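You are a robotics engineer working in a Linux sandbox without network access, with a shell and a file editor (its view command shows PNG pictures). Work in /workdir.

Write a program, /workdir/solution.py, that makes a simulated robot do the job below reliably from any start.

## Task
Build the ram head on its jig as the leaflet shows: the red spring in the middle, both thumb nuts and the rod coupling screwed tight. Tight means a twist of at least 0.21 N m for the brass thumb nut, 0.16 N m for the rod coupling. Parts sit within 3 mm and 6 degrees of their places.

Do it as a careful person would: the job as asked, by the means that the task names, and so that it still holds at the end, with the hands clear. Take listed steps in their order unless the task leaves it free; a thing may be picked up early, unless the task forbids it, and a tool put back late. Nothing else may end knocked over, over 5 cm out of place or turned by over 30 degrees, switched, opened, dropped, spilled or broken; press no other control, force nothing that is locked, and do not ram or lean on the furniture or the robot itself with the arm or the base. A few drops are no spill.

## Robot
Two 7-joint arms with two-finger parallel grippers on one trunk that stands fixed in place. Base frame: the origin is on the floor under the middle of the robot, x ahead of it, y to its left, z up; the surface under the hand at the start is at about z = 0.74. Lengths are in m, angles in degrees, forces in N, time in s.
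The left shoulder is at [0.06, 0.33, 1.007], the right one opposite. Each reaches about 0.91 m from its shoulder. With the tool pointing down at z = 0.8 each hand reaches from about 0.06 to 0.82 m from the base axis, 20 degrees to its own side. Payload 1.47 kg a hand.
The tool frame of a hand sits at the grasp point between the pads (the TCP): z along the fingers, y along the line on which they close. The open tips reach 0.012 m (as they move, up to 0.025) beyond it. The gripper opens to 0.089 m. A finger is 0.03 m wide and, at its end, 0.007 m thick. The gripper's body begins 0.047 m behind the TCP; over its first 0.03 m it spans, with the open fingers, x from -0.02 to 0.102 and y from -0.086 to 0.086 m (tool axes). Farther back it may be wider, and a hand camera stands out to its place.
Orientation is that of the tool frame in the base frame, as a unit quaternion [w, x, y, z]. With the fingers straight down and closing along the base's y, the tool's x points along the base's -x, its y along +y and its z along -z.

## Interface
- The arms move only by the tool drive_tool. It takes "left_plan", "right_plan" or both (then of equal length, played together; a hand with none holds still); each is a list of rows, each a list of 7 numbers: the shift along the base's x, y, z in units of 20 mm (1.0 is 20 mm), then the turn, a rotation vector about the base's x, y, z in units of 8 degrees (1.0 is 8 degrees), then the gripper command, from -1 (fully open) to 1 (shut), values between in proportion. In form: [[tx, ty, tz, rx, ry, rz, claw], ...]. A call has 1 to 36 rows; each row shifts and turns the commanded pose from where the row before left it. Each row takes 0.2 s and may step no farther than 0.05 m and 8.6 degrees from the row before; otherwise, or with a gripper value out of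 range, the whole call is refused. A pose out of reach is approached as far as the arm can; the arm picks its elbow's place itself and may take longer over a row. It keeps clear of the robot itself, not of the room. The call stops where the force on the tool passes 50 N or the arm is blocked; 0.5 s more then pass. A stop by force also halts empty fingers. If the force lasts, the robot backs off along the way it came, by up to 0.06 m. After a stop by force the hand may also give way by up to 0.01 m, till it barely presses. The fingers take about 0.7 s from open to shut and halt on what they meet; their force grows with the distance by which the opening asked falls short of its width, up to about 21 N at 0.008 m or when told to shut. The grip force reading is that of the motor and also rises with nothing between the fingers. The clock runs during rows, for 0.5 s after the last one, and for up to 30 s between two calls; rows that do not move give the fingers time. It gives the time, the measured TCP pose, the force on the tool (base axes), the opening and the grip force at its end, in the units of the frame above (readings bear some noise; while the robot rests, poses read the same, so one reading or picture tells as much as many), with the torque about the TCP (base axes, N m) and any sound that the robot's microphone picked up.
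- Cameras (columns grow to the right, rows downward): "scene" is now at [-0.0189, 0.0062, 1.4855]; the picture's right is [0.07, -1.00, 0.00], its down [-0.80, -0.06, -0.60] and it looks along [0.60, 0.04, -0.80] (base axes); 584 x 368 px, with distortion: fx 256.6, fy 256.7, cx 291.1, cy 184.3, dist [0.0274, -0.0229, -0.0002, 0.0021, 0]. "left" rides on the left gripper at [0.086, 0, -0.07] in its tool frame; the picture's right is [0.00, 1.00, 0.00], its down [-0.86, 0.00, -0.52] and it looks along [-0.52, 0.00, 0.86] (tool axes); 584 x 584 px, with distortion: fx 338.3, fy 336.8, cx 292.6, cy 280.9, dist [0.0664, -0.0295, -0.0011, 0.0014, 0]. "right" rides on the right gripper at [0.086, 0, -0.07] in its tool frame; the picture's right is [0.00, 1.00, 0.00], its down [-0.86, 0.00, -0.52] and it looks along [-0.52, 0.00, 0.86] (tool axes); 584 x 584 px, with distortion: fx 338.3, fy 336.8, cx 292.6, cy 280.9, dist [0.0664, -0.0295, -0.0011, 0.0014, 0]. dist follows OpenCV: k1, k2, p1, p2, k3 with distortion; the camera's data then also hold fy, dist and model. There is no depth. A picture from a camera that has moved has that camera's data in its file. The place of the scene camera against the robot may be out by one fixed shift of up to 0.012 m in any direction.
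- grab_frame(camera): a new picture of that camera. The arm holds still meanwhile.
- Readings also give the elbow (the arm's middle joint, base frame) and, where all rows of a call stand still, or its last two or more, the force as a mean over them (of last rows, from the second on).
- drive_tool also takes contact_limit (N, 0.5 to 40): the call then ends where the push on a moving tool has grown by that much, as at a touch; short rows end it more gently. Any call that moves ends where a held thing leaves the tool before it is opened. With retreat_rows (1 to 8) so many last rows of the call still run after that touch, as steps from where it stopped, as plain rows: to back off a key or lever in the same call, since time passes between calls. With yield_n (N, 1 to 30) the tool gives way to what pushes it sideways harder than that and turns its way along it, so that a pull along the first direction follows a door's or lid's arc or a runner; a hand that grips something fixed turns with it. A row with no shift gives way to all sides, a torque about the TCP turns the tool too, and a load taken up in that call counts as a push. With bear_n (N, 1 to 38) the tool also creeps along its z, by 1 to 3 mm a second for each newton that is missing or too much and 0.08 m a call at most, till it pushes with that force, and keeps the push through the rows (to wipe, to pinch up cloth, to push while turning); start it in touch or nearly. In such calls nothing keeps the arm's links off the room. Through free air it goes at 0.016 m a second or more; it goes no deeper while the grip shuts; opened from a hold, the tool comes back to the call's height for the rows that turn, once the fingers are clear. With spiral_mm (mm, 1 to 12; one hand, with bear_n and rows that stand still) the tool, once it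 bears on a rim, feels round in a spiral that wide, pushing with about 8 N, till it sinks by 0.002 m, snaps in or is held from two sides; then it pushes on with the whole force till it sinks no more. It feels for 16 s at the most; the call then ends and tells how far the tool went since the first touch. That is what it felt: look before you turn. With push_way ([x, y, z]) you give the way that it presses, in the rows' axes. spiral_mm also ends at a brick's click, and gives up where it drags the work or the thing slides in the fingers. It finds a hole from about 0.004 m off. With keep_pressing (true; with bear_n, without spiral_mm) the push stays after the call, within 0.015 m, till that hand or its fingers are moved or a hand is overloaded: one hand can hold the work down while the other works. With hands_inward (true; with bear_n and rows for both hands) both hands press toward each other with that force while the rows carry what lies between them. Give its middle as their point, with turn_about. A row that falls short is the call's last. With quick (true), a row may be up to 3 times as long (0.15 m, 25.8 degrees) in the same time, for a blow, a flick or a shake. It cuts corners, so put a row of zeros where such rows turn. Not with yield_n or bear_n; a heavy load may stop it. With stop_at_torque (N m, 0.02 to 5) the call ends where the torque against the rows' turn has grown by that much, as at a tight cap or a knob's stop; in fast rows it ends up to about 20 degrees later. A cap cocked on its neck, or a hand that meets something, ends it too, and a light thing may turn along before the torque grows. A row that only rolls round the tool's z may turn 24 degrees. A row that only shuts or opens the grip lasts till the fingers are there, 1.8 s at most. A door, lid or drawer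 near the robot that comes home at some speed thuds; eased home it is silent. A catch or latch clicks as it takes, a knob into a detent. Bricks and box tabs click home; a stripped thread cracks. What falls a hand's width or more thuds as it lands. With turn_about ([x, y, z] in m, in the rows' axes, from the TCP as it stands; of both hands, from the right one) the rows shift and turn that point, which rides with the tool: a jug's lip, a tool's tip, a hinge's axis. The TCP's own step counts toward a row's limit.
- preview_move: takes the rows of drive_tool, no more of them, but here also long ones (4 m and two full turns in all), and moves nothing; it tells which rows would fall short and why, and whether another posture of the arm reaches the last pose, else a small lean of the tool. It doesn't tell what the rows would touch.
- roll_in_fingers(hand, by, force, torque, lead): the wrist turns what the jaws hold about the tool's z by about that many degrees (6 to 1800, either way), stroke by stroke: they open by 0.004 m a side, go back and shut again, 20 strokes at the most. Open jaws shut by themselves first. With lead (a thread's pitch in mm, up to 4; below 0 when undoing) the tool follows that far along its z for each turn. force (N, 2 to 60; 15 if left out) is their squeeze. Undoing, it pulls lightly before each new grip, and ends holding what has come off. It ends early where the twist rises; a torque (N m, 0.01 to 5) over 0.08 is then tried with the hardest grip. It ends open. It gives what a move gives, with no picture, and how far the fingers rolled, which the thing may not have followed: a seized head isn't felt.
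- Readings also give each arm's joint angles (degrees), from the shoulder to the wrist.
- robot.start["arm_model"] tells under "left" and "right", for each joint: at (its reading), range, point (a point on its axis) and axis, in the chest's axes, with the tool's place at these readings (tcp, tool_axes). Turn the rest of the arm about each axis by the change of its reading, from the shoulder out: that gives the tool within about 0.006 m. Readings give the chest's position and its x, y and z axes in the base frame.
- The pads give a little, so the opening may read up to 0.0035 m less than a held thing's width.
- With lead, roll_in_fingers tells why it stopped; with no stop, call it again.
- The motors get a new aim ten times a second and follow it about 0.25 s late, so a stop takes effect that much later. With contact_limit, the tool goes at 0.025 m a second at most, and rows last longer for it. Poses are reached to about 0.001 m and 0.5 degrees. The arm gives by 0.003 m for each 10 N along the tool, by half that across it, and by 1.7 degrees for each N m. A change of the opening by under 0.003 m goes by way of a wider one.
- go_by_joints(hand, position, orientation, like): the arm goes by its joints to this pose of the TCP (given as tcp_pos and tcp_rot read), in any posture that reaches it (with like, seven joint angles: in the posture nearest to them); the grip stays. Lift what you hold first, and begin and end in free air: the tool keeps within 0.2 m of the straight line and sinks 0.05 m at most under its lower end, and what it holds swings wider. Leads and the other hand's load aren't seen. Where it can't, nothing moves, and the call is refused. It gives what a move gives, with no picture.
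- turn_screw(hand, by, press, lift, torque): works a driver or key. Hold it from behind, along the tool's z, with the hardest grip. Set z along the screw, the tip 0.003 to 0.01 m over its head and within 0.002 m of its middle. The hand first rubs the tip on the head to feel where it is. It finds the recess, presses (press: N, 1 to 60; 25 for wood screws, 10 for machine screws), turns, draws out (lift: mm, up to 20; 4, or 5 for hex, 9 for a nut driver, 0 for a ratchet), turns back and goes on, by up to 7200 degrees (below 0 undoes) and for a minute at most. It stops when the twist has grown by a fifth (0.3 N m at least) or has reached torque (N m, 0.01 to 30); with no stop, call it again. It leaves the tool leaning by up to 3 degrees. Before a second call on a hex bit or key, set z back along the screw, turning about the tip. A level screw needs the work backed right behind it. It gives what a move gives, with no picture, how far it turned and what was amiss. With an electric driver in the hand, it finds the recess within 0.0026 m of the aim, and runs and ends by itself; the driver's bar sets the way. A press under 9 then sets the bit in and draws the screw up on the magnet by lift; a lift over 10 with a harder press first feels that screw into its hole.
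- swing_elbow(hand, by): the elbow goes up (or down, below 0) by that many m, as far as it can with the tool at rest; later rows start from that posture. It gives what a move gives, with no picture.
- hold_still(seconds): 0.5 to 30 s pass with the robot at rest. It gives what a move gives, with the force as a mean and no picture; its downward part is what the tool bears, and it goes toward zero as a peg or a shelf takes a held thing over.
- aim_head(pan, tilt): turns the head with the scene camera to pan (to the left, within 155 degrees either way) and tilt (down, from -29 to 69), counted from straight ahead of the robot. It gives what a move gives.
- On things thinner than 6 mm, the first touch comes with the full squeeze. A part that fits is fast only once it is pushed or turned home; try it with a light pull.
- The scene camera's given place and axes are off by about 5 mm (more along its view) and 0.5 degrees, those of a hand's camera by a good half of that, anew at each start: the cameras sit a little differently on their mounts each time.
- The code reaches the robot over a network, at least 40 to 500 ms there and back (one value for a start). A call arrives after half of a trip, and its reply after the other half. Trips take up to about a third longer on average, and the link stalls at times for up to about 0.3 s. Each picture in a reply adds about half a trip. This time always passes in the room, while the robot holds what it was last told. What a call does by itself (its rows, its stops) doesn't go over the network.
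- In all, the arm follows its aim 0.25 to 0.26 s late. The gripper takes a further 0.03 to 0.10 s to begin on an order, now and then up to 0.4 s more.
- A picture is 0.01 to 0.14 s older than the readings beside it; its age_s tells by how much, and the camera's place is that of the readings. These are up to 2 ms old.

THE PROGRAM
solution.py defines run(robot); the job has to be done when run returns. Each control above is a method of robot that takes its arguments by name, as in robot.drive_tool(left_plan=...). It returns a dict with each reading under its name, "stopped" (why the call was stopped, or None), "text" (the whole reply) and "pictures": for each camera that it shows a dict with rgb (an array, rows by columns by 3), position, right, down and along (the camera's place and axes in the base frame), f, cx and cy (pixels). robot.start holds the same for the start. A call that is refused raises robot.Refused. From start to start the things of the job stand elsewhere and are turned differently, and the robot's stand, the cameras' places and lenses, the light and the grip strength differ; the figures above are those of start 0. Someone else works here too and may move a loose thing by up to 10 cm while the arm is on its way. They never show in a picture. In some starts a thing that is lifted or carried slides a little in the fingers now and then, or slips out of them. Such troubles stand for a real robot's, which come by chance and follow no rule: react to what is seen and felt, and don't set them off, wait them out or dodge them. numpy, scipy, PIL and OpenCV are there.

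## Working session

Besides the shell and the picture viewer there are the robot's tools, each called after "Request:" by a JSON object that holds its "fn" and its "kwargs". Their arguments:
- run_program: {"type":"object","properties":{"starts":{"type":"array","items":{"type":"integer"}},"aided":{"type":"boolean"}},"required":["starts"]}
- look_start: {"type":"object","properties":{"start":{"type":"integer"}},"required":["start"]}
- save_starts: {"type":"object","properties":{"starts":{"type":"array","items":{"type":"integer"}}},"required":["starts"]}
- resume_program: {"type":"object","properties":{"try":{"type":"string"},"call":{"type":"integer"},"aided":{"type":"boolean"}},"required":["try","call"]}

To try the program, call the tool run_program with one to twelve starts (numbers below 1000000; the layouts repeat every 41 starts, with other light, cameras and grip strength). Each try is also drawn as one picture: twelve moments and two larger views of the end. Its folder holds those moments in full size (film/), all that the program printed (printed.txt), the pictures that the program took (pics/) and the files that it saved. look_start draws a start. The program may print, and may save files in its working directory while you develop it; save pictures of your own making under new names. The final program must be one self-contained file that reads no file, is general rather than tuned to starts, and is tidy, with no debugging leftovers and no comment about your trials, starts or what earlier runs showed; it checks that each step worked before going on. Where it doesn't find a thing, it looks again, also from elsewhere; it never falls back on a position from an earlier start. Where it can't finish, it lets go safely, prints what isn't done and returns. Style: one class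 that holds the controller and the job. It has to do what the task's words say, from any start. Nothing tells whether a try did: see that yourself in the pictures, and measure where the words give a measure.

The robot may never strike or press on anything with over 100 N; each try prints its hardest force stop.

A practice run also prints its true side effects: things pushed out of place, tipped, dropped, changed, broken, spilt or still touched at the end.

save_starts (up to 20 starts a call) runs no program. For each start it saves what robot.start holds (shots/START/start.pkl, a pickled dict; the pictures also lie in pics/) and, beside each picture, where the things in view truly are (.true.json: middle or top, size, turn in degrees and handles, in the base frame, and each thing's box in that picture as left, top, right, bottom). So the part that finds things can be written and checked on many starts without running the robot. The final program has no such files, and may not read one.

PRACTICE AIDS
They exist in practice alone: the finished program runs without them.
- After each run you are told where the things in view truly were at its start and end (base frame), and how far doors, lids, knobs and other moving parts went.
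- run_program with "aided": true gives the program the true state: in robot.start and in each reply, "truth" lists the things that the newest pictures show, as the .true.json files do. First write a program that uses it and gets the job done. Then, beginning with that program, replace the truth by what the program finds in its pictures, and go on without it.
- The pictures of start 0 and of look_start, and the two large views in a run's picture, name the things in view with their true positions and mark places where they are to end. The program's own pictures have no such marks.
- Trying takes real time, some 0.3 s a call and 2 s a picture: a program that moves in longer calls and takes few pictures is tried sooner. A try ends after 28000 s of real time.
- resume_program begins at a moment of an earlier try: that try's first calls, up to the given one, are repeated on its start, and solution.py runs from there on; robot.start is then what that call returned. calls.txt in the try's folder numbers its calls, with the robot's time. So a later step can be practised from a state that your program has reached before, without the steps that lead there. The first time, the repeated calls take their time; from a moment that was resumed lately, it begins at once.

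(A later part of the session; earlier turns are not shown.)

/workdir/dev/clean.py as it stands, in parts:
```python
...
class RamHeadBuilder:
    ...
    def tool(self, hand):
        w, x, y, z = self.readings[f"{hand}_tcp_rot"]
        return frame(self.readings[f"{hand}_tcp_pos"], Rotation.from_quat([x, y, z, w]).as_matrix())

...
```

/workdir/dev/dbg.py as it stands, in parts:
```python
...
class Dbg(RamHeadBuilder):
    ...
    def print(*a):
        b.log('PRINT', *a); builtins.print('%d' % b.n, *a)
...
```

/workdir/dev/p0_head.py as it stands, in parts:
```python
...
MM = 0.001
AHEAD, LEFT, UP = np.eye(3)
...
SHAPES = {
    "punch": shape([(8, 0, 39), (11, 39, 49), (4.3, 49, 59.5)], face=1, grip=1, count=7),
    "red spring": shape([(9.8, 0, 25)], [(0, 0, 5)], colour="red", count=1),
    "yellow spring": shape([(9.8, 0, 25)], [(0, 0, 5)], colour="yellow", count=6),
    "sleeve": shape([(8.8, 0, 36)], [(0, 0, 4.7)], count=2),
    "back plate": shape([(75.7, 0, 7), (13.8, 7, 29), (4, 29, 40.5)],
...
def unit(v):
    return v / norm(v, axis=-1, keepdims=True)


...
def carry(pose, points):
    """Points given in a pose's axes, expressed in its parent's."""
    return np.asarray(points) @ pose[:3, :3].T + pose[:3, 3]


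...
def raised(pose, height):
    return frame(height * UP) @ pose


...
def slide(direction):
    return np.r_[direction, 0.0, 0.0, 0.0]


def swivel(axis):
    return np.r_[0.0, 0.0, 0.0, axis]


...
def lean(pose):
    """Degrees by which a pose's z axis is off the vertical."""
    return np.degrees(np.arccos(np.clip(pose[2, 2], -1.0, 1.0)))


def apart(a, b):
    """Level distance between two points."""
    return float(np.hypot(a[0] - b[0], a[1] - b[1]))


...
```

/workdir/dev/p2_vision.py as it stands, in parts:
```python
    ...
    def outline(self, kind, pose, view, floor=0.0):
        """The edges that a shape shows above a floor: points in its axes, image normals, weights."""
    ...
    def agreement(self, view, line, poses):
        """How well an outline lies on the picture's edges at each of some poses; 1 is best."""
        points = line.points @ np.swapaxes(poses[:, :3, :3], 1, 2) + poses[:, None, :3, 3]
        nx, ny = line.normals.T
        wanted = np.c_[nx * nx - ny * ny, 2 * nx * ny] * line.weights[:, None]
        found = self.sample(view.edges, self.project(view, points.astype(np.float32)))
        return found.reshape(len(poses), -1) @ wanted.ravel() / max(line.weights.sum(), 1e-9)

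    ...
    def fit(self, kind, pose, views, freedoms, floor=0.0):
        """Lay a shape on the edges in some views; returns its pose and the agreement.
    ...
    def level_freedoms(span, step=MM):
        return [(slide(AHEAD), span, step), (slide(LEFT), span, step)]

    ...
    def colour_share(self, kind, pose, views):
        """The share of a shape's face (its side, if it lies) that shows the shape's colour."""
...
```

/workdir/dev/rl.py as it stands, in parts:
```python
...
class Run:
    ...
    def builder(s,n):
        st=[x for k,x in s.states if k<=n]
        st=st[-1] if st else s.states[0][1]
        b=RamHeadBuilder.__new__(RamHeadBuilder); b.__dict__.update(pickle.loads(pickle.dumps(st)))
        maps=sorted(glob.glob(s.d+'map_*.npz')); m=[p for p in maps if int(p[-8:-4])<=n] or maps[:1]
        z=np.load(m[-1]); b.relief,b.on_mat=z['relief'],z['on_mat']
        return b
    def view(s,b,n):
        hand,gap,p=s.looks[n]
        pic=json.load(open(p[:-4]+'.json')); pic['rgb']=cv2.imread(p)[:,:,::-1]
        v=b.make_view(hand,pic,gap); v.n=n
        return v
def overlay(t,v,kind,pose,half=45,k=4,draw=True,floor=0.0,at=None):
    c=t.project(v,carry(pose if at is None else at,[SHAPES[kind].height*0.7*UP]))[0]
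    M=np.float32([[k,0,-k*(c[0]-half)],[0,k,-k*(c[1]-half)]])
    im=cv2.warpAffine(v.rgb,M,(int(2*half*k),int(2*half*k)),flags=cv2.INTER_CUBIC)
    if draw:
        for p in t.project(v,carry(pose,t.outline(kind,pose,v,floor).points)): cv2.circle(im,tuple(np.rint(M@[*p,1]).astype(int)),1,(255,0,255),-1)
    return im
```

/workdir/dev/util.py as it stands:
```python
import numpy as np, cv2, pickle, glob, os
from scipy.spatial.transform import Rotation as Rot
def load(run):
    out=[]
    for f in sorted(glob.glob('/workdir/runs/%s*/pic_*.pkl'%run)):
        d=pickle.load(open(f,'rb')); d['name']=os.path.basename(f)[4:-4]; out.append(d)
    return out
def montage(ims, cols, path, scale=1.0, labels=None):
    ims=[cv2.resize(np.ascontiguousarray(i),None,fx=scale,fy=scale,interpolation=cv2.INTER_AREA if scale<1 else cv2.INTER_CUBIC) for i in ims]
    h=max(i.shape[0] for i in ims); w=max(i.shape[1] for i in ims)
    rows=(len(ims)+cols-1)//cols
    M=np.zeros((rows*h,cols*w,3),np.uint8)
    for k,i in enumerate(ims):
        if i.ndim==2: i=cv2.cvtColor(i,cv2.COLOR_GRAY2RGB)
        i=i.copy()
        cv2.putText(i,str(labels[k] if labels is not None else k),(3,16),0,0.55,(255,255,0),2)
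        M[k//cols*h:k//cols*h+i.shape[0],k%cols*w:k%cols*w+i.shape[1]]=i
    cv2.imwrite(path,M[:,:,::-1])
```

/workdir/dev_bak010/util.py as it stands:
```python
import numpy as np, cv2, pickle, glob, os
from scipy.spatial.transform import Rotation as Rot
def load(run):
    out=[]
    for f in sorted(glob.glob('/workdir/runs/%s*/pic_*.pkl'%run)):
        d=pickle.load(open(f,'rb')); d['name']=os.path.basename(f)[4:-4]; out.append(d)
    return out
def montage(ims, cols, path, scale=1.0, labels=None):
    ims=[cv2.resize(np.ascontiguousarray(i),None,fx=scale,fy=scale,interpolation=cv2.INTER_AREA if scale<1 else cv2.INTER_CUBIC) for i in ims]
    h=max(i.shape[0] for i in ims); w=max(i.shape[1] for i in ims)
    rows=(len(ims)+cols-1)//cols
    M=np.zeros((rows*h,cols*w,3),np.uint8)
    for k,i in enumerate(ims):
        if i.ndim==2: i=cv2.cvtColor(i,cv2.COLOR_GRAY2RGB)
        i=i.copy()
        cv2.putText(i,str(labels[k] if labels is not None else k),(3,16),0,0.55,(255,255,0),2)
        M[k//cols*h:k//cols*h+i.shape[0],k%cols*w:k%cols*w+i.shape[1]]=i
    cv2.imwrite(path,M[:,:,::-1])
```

View /tmp/prof_punch.png

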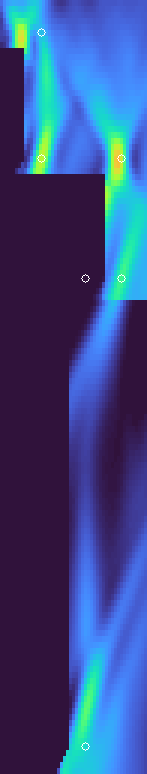

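```bash
cd /workdir/dev; sed -i 's/    "punch": shape(\[(8, 0, 39), (11, 39, 49), (4.3, 49, 59.5)\], face=1, grip=1, count=7),/    "punch": shape([(6, 0, 2.8), (8, 2.8, 39), (10.8, 39, 49), (4.5, 49, 57), (2.8, 57, 59.5)],\n                   face=2, grip=2, count=7),/' p0_head.py; cat > a3.py <<'EOF'
from rl import *
ims=[];L=[]
for name in sys.argv[1:]:
    r=Run(name); prev=None
    for nt in r.notes:
        if nt['tag']!='hold': continue
        kind=nt['kind']; form=SHAPES[kind]
        b=r.builder(nt['n']); v=r.view(b,nt['n']); before=nt['before']
        c=carry(before,form.height/2*UP); n=min(nt['truth'],key=lambda a:norm(np.array(a['centre'])-c))
        e0=(c-n['centre'])*1000
        if norm(e0)>3: continue
        y=v.tool[:3,1]; x=unit(np.cross(UP,y))
        pose,s=b.fit(kind,before,[v],[(slide(x),3*MM,MM),(slide(UP),10*MM,MM),(swivel(y),0.32,0.04)])
        e1=(carry(pose,form.height/2*UP)-n['centre'])*1000
        d=(carry(pose,form.middle)-carry(before,form.middle))*1000
        a=Rotation.from_matrix(pose[:3,:3]@before[:3,:3].T).as_rotvec(degrees=True)@y
        s0=b.agreement(v,b.outline(kind,before,v),before[None])[0]
        print(name[4:],nt['n'],kind,'score %.2f->%.2f dx %.1f dz %.1f a %.1f foot %.1f| err x %.1f->%.1f y %.1f z %.1f->%.1f lean %.1f->%.1f true %d'%(s0,s,d@x,d[2],a,(pose-before)[:3,3]@x*1000,e0@x,e1@x,e0@y,e0[2],e1[2],lean(before),lean(pose),n['tilt']))
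        ims.append(overlay(b,v,kind,pose,75,1.4,at=raised(before,-0.008))); L.append('%d %.2f'%(nt['n'],s))
montage(ims,9,'/tmp/a.png',1.0,L)
EOF
time python3 a3.py 010_start0 010_start14 010_start2
```

```text
start0 73 punch score 0.42->0.46 dx 0.2 dz -0.2 a 0.6 foot 0.7| err x 0.2->0.6 y -0.1 z 0.0->-0.1 lean 0.4->0.2 true 0
start0 149 punch score 0.19->0.35 dx 0.2 dz -1.1 a -0.3 foot -0.0| err x -0.2->-0.1 y -0.8 z 0.2->-0.8 lean 0.1->0.2 true 1
start0 207 punch score 0.19->0.26 dx 0.2 dz -0.8 a -0.3 foot -0.1| err x -1.8->-1.7 y -0.2 z 0.6->-0.2 lean 0.4->0.0 true 1
start0 266 punch score 0.35->0.41 dx -0.1 dz -0.6 a -0.8 foot -0.7| err x -0.1->-0.3 y -0.2 z 0.8->0.2 lean 0.1->0.9 true 1
start0 335 punch score 0.23->0.41 dx 0.6 dz -0.5 a 0.3 foot 0.8| err x -0.2->0.4 y -0.7 z 0.4->-0.0 lean 0.4->0.3 true 1
start0 341 punch score 0.21->0.21 dx -0.8 dz -0.8 a 0.5 foot -0.4| err x -0.9->-1.6 y -0.0 z 0.2->-0.6 lean 0.2->0.3 true 1
start0 393 punch score 0.28->0.31 dx -0.5 dz -0.6 a 1.0 foot 0.2| err x 0.6->0.4 y 0.4 z 0.9->0.4 lean 0.1->0.9 true 1
start0 399 punch score 0.44->0.54 dx -0.6 dz -0.4 a -1.6 foot -1.9| err x 0.8->-0.2 y -0.0 z -0.1->-0.4 lean 0.2->1.8 true 1
start0 462 punch score 0.33->0.38 dx 1.0 dz 0.8 a -0.5 foot 0.6| err x 0.3->1.2 y 0.1 z -0.1->0.8 lean 0.2->0.5 true 0
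start0 518 punch score 0.27->0.28 dx -0.0 dz -0.2 a -0.7 foot -0.5| err x 0.4->0.2 y 0.4 z 0.1->-0.1 lean 0.3->0.5 true 2
start0 576 punch score 0.37->0.43 dx 0.1 dz 0.5 a -0.1 foot -0.0| err x -0.2->-0.2 y -0.2 z 0.3->0.8 lean 0.3->0.5 true 1
start14 73 punch score 0.27->0.33 dx -0.4 dz -1.3 a -0.1 foot -0.5| err x -0.3->-0.8 y -0.3 z 0.6->-0.7 lean 0.2->0.2 true 1
start14 167 punch score 0.12->0.18 dx -0.4 dz 0.3 a 0.6 foot 0.0| err x -0.1->-0.4 y 0.3 z 0.6->0.9 lean 0.2->0.5 true 1
start14 231 punch score 0.27->0.29 dx 0.1 dz 0.1 a -0.9 foot -0.6| err x -0.0->-0.1 y 0.2 z 0.7->0.7 lean 0.1->0.9 true 1
start14 238 punch score 0.25->0.24 dx -0.1 dz -0.1 a 0.5 foot 0.3| err x -0.7->-0.7 y -0.9 z -1.3->-1.5 lean 0.0->0.5 true 1
start14 301 punch score 0.31->0.31 dx 0.1 dz 0.0 a -0.1 foot -0.0| err x 0.7->0.8 y 0.6 z 0.9->0.9 lean 0.5->0.4 true 2
start14 308 punch score 0.30->0.33 dx 0.3 dz 0.6 a -0.9 foot -0.5| err x -1.3->-1.3 y 0.8 z -1.3->-0.7 lean 0.4->1.2 true 1
start14 359 punch score 0.45->0.45 dx -0.2 dz -0.1 a -0.0 foot -0.2| err x 0.4->0.2 y 0.2 z 0.6->0.5 lean 0.1->0.1 true 1
start14 418 punch score 0.16->0.22 dx 0.0 dz 0.8 a 0.3 foot 0.2| err x -0.2->-0.2 y 0.2 z 0.5->1.3 lean 0.4->0.7 true 1
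start14 424 punch score 0.26->0.44 dx -0.1 dz -1.4 a -1.9 foot -1.6| err x 0.3->-0.3 y 0.3 z 0.7->-0.7 lean 0.2->2.0 true 2
start14 487 punch score 0.19->0.26 dx -0.2 dz -1.4 a -1.4 foot -1.2| err x -0.6->-1.1 y 0.5 z 0.2->-1.2 lean 0.4->1.8 true 2
start14 547 punch score 0.18->0.21 dx -0.3 dz 0.6 a 0.6 foot 0.1| err x -0.6->-0.8 y 0.4 z 0.1->0.7 lean 0.3->0.8 true 0
start14 554 punch score 0.39->0.49 dx -0.3 dz -1.2 a -1.4 foot -1.4| err x -0.1->-0.8 y -0.1 z 0.2->-1.1 lean 0.2->1.6 true 1
start14 606 punch score 0.24->0.25 dx 0.2 dz 0.0 a 0.0 foot 0.2| err x -0.2->-0.0 y 0.2 z 0.4->0.4 lean 0.1->0.1 true 0
start14 612 punch score 0.33->0.41 dx -0.4 dz 0.2 a -1.2 foot -1.3| err x 0.7->0.0 y 0.3 z 0.3->0.4 lean 0.3->0.9 true 0
start14 680 punch score 0.29->0.30 dx 0.8 dz 1.2 a -2.1 foot -0.8| err x 0.1->0.4 y 0.2 z 0.6->1.8 lean 0.1->2.2 true 1
start2 74 punch score 0.11->0.25 dx 0.4 dz 1.7 a 0.6 foot 0.9| err x -0.5->0.0 y 0.4 z -0.7->1.0 lean 0.4->1.0 true 1
start2 92 punch score 0.14->0.26 dx -0.1 dz 1.2 a 0.1 foot -0.1| err x 0.0->-0.1 y -0.8 z -0.3->0.9 lean 0.1->0.1 true 1
start2 120 punch score 0.20->0.22 dx -0.6 dz -0.0 a 2.1 foot 1.1| err x 0.1->0.1 y -0.0 z -0.2->-0.2 lean 0.2->2.1 true 0
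start2 203 punch score 0.21->0.30 dx -0.4 dz -1.5 a 0.7 foot 0.2| err x -2.6->-2.8 y -0.6 z -1.0->-2.4 lean 0.4->1.0 true 2
start2 293 punch score 0.21->0.24 dx 0.1 dz 0.4 a 0.3 foot 0.3| err x -0.2->-0.1 y -0.3 z -0.3->0.2 lean 0.0->0.3 true 2
start2 299 punch score 0.22->0.23 dx 0.2 dz 0.8 a -2.8 foot -2.0| err x -0.2->-0.8 y 0.0 z -0.8->0.0 lean 0.5->3.3 true 2
start2 373 punch score 0.19->0.26 dx -0.5 dz -0.5 a 1.6 foot 0.7| err x -1.3->-1.4 y -0.2 z -0.4->-0.9 lean 0.1->1.6 true 1
start2 380 punch score 0.21->0.27 dx -0.0 dz -1.6 a -2.1 foot -1.7| err x -0.1->-0.6 y -0.3 z -0.2->-1.8 lean 0.1->2.2 true 3
start2 443 punch score 0.42->0.45 dx -0.2 dz 0.1 a -0.3 foot -0.4| err x -0.6->-0.8 y -0.4 z -0.6->-0.5 lean 0.3->0.1 true 1
start2 514 punch score 0.23->0.26 dx 0.3 dz -0.5 a 1.6 foot 1.6| err x -0.9->-0.2 y -0.3 z -0.9->-1.4 lean 0.4->1.3 true 1
start2 631 punch score 0.27->0.32 dx 0.6 dz 1.0 a -0.4 foot 0.5| err x -1.1->-0.5 y 0.6 z -0.4->0.7 lean 85.5->86.0 true 85
start2 651 punch score 0.29->0.31 dx 0.2 dz 0.1 a 11.3 foot 8.8| err x -0.2->2.8 y -0.2 z -0.8->-0.4 lean 0.1->11.2 true 1
start2 669 punch score 0.17->0.29 dx -0.4 dz 0.5 a 0.1 foot -0.4| err x -0.5->-0.9 y 0.1 z -0.4->0.1 lean 0.0->0.1 true 1
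real	0m6.668s
user	0m10.219s
sys	0m0.331s
```

View /tmp/a.png

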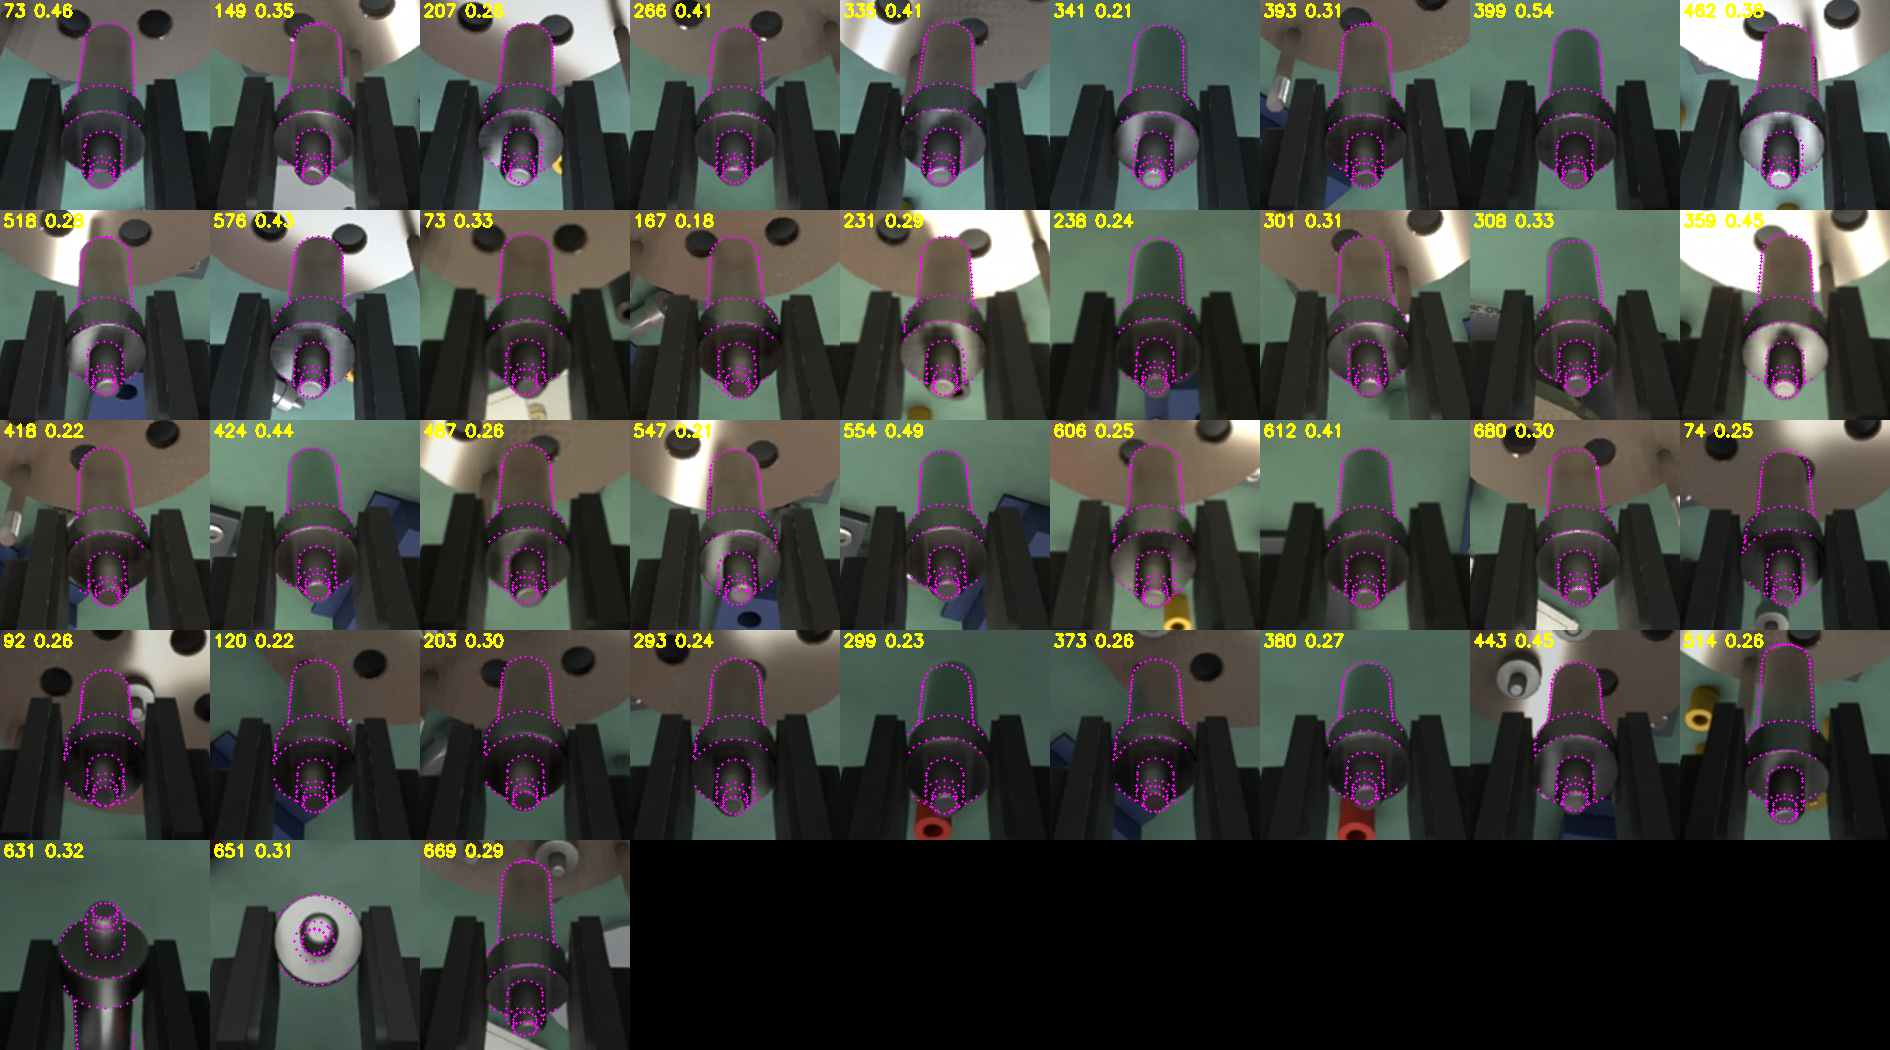

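```bash
cd /workdir/dev; cat > a4.py <<'EOF'
from rl import *
P=[];N=[]
for name in sys.argv[1:]:
    r=Run(name); done=set()
    for nt in r.notes:
        if nt['tag']!='seat' or nt['n'] in done: continue
        done.add(nt['n'])
        b=r.builder(nt['n']); v=r.view(b,nt['n'])
        for seat in b.seats:
            if seat.kind!=nt['kind']: continue
            form=SHAPES[seat.kind]; c=carry(seat.pose,form.height/2*UP)
            n=min(nt['truth'],key=lambda a:norm(np.array(a['centre'])-c)); there=norm(np.array(n['centre'])-c)<0.003
            floor = seat.pose[2, 3] + max(form.face[2] - 12 * MM, 0.0)
            fr=b.level_freedoms(1.2*MM,0.6*MM)+[(slide(UP),4*MM,MM)]
            pose,s=b.fit(seat.kind,seat.pose,[v],fr,floor)
            if s==0: continue
            (P if there else N).append((s,b.colour_share(seat.kind,pose,[v]),apart(pose[:3,3],seat.pose[:3,3])*1000,(pose-seat.pose)[2,3]*1000,nt['n']))
P=np.array(P);N=np.array(N)
for n,X in(('pos',P),('neg',N)):
    print(n,len(X)); print(np.percentile(X[:,:4],[0,2,10,50,90,98,100],axis=0).round(2))
print(P[np.argsort(P[:,0])[:6]]); print(N[np.argsort(-N[:,0])[:6]])
EOF
time python3 a4.py 010_start0 010_start14 010_start2
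```

```text
pos 124
[[ 0.41  1.    0.02 -1.43]
 [ 0.53  1.    0.04 -1.15]
 [ 0.59  1.    0.11 -0.65]
 [ 0.67  1.    0.46  0.33]
 [ 0.75  1.    0.87  0.88]
 [ 0.76  1.    1.07  1.2 ]
 [ 0.77  1.    1.13  1.31]]
neg 315
[[-0.04  0.62  0.05 -4.47]
 [ 0.02  0.85  0.12 -3.96]
 [ 0.04  1.    0.19 -3.12]
 [ 0.09  1.    0.45 -1.02]
 [ 0.14  1.    0.81  0.65]
 [ 0.19  1.    1.03  1.73]
 [ 0.21  1.    1.39  2.08]]
[[  0.4143   1.       0.0689   0.4994 573.    ]
 [  0.4594   1.       0.4163   0.88   573.    ]
 [  0.5253   1.       0.6535   0.4347 285.    ]
 [  0.5384   1.       0.5786   0.5688 664.    ]
 [  0.5392   1.       0.6304   0.4901 178.    ]
 [  0.5441   1.       0.4375   0.6711 133.    ]]
[[  0.2112   1.       0.8844   0.0105 152.    ]
 [  0.1998   1.       0.8768   0.0881 134.    ]
 [  0.1975   1.       0.8652   0.2389 242.    ]
 [  0.1938   1.       0.9486   0.138  463.    ]
 [  0.1903   1.       0.96     0.24   107.    ]
 [  0.1885   1.       1.0661   0.2253 392.    ]]
real	0m17.522s
user	0m17.136s
sys	0m0.412s
```

```bash
cd /workdir/runs; grep -E 'part sleeve|lean (8|9|18)' 010_start14/log.txt | cut -c1-120; grep -E 'lean (8|9|18)' 010_start2/log.txt 010_start0/log.txt| cut -c1-140; python3 - <<'EOF'
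import pickle
def pickles(path):
    out=[]
    with open(path,'rb') as f:
        while True:
            try: out.append(pickle.load(f))
            except EOFError: return out
N=pickles('/workdir/runs/010_start14/notes.pkl')
last=None
for n in N:
    s=sorted(tuple(round(x,3) for x in t['centre']) for t in n['truth'] if 'sleeve' in t['name'])
    if s and s!=last: print(n['n'],s); last=s
print(N[0]['truth'][0])
EOF
```

```text
  63  111.2    part sleeve [ 0.4882 -0.1403  0.7407] lean 0 score 0.71
  63  111.2    part sleeve [ 0.7246 -0.0257  0.7407] lean 0 score 0.62
  63  111.2    part punch [0.5513 0.1201 0.7487] lean 86 score 0.32
 157  270.9    part sleeve [ 0.7248 -0.0258  0.7407] lean 0 score 0.71
 157  270.9    part sleeve [ 0.488  -0.1409  0.7407] lean 0 score 0.67
 157  270.9    part punch [0.3289 0.0161 0.7487] lean 86 score 0.38
 157  270.9    part punch [0.5527 0.1206 0.7487] lean 86 score 0.31
 221  383.0    part sleeve [ 0.4877 -0.1406  0.7407] lean 0 score 0.70
 221  383.0    part sleeve [ 0.7247 -0.0261  0.7407] lean 0 score 0.69
 221  383.0    part thumb nut [ 0.6408 -0.2745  0.7611] lean 180 score 0.49
 221  383.0    part punch [0.3284 0.0163 0.7487] lean 86 score 0.35
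 221  383.0    part punch [0.5525 0.1208 0.7487] lean 86 score 0.28
 221  383.0    part punch [ 0.9641 -0.2721  0.7487] lean 86 score 0.17
 280  492.0    part sleeve [ 0.7249 -0.026   0.7407] lean 0 score 0.73
 280  492.0    part sleeve [ 0.4878 -0.1407  0.7407] lean 0 score 0.67
 280  492.0    part punch [0.3287 0.0164 0.7487] lean 86 score 0.40
 280  492.0    part punch [0.5529 0.1205 0.7487] lean 86 score 0.31
 349  614.6    part sleeve [ 0.488  -0.1407  0.7407] lean 0 score 0.68
 349  614.6    part sleeve [ 0.7246 -0.026   0.7407] lean 0 score 0.62
 349  614.6    part punch [0.3284 0.016  0.7487] lean 86 score 0.40
 349  614.6    part punch [0.5525 0.1203 0.7487] lean 86 score 0.32
 349  614.6    part punch [ 0.6586 -0.1644  0.8002] lean 180 score 0.19
 408  727.1    part sleeve [ 0.4878 -0.1403  0.7407] lean 0 score 0.70
 408  727.1    part sleeve [ 0.7246 -0.0263  0.7407] lean 0 score 0.63
 408  727.1    part punch [0.3283 0.0164 0.7487] lean 86 score 0.35
 408  727.1    part punch [0.5526 0.1207 0.7487] lean 86 score 0.30
 408  727.1    part punch [ 0.8517 -0.6535  0.7487] lean 86 score 0.16
 466  836.1    part sleeve [ 0.7249 -0.026   0.7407] lean 0 score 0.72
 466  836.1    part sleeve [ 0.4878 -0.1407  0.7407] lean 0 score 0.69
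 466  836.1    part punch [0.3287 0.0162 0.7487] lean 86 score 0.39
 466  836.1    part punch [0.5528 0.1207 0.7487] lean 86 score 0.34
 537  961.6    part sleeve [ 0.7247 -0.0259  0.7407] lean 0 score 0.68
 537  961.6    part sleeve [ 0.4878 -0.1407  0.7407] lean 0 score 0.68
 537  961.6    part punch [0.3283 0.016  0.7487] lean 86 score 0.38
 537  961.6    part punch [0.5523 0.1205 0.7487] lean 86 score 0.32
 537  961.6    part punch [ 0.6089 -0.0279  0.8342] lean 180 score 0.35
 596 1071.3    part sleeve [ 0.4878 -0.1404  0.7407] lean 0 score 0.74
 596 1071.3    part sleeve [ 0.7249 -0.026   0.7407] lean 0 score 0.67
 596 1071.3    part punch [0.3285 0.0162 0.7487] lean 86 score 0.38
 596 1071.3    part punch [0.5527 0.1205 0.7487] lean 86 score 0.30
 596 1071.3    part punch [0.3691 0.1297 0.8002] lean 180 score 0.25
 659 1192.8    part sleeve [ 0.7248 -0.026   0.7407] lean 0 score 0.68
 659 1192.8    part sleeve [ 0.4878 -0.1408  0.7407] lean 0 score 0.67
 659 1192.8    part punch [0.3284 0.0161 0.7487] lean 86 score 0.39
 659 1192.8    part punch [0.5524 0.1205 0.7487] lean 86 score 0.32
010_start2/log.txt:  63  117.1    part punch [0.6488 0.222  0.7476] lean 86 score 0.34
010_start2/log.txt: 192  356.8    part punch [0.7543 0.4612 0.7499] lean 86 score 0.24
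010_start2/log.txt: 192  356.8    part punch [0.6483 0.2216 0.7476] lean 86 score 0.23
010_start2/log.txt: 192  356.8    part punch [0.7601 0.4618 0.7991] lean 180 score 0.16
010_start2/log.txt: 282  530.0    part punch [0.6485 0.2214 0.7476] lean 86 score 0.32
010_start2/log.txt: 282  530.0    part punch [0.755  0.4606 0.7476] lean 86 score 0.30
010_start2/log.txt: 282  530.0    part punch [0.4933 0.0122 0.7476] lean 86 score 0.24
010_start2/log.txt: 282  530.0    part punch [0.7614 0.4617 0.7991] lean 180 score 0.20
010_start2/log.txt: 351  669.1    part punch [0.6485 0.2214 0.7476] lean 86 score 0.24
010_start2/log.txt: 351  669.1    part punch [0.4913 0.0106 0.7476] lean 86 score 0.24
010_start2/log.txt: 351  669.1    part punch [0.7538 0.4667 0.7476] lean 86 score 0.22
010_start2/log.txt: 432  833.3    part punch [0.7545 0.4618 0.7476] lean 86 score 0.28
010_start2/log.txt: 432  833.3    part punch [0.6487 0.2213 0.7476] lean 86 score 0.24
010_start2/log.txt: 432  833.3    part punch [0.4929 0.0127 0.7476] lean 86 score 0.22
010_start2/log.txt: 432  833.3    part punch [0.7586 0.4663 0.7991] lean 180 score 0.16
010_start2/log.txt: 503  972.6    part punch [0.6483 0.2219 0.7476] lean 86 score 0.34
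010_start2/log.txt: 503  972.6    part punch [0.7548 0.4607 0.7476] lean 86 score 0.27
010_start2/log.txt: 503  972.6    part punch [0.4929 0.0128 0.7476] lean 86 score 0.20
010_start2/log.txt: 503  972.6    part punch [0.4868 0.0074 0.7991] lean 180 score 0.19
010_start2/log.txt: 503  972.6    part punch [0.7619 0.4613 0.7991] lean 180 score 0.17
010_start2/log.txt: 567 1107.4    part punch [ 0.4818 -0.0695  0.7476] lean 86 score 0.29
010_start2/log.txt: 567 1107.4    part punch [0.4929 0.0127 0.7476] lean 86 score 0.27
010_start2/log.txt: 567 1107.4    part punch [0.6487 0.2214 0.7476] lean 86 score 0.25
010_start2/log.txt: 567 1107.4    part punch [0.7539 0.4671 0.7476] lean 86 score 0.22
010_start2/log.txt: 567 1107.4    part punch [0.7601 0.4658 0.7991] lean 180 score 0.15
010_start2/log.txt: 567 1107.4    part punch [0.6974 0.0485 0.802 ] lean 86 score 0.30
010_start2/log.txt: 619 1217.4    part punch [0.7545 0.4614 0.7476] lean 86 score 0.33
010_start2/log.txt: 619 1217.4    part punch [ 0.483  -0.0695  0.7476] lean 86 score 0.33
010_start2/log.txt: 619 1217.4    part punch [0.4936 0.0093 0.7476] lean 86 score 0.26
010_start2/log.txt: 619 1217.4    part punch [0.6486 0.2213 0.7476] lean 86 score 0.25
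010_start2/log.txt: 619 1217.4    part punch [0.4863 0.0157 0.7991] lean 180 score 0.20
010_start2/log.txt: 619 1217.4    part punch [0.7613 0.4593 0.7991] lean 180 score 0.19
010_start0/log.txt: 197  421.5    part punch [ 0.872  -0.6547  0.7487] lean 86 score 0.16
010_start0/log.txt: 245  533.8    part punch [ 0.4304 -0.0935  0.7487] lean 86 score 0.31
010_start0/log.txt: 314  676.0    part punch [ 0.4298 -0.0935  0.7487] lean 86 score 0.31
010_start0/log.txt: 383  821.2    part punch [ 0.429  -0.0939  0.7487] lean 86 score 0.31
010_start0/log.txt: 383  821.2    part punch [ 0.8481 -0.6543  0.7487] lean 86 score 0.15
010_start0/log.txt: 441  949.3    part punch [ 0.4298 -0.0936  0.7487] lean 86 score 0.29
010_start0/log.txt: 508 1092.7    part punch [ 0.4299 -0.0937  0.7487] lean 86 score 0.31
010_start0/log.txt: 508 1092.7    part punch [ 0.9289 -0.6543  0.7487] lean 86 score 0.15
010_start0/log.txt: 566 1222.3    part punch [ 0.4284 -0.0941  0.7487] lean 86 score 0.31
010_start0/log.txt: 566 1222.3    part punch [ 0.2946 -0.0716  0.8002] lean 180 score 0.19
66 [(0.725, -0.026, 0.758)]
160 [(0.488, -0.141, 0.758)]
167 [(0.725, -0.026, 0.758)]
178 [(0.488, -0.141, 0.758), (0.725, -0.026, 0.758)]
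181 [(0.725, -0.026, 0.758)]
224 [(0.488, -0.141, 0.758)]
231 [(0.488, -0.141, 0.758), (0.725, -0.026, 0.758)]
238 [(0.488, -0.141, 0.758)]
285 [(0.488, -0.141, 0.758), (0.725, -0.026, 0.758)]
288 [(0.725, -0.026, 0.758)]
294 [(0.488, -0.141, 0.758)]
301 [(0.488, -0.141, 0.758), (0.725, -0.026, 0.758)]
308 [(0.488, -0.141, 0.758)]
359 [(0.488, -0.141, 0.758), (0.725, -0.026, 0.758)]
367 [(0.488, -0.141, 0.758)]
418 [(0.725, -0.026, 0.758)]
468 [(0.488, -0.141, 0.758)]
471 [(0.725, -0.026, 0.758)]
477 [(0.488, -0.141, 0.758), (0.725, -0.026, 0.758)]
487 [(0.725, -0.026, 0.758)]
495 [(0.488, -0.141, 0.758)]
547 [(0.725, -0.026, 0.758)]
599 [(0.488, -0.141, 0.758)]
606 [(0.725, -0.026, 0.758)]
612 [(0.488, -0.141, 0.758)]
664 [(0.488, -0.141, 0.758), (0.725, -0.026, 0.758)]
667 [(0.725, -0.026, 0.758)]
673 [(0.488, -0.141, 0.758)]
680 [(0.725, -0.026, 0.758)]
687 [(0.488, -0.141, 0.758)]
{'name': 'ram punch', 'centre': [0.461, -0.087, 0.77], 'size': [0.022, 0.022, 0.06], 'yaw': -70.0, 'tilt': 0, 'foot_top_z': [0.74, 0.8]}
```

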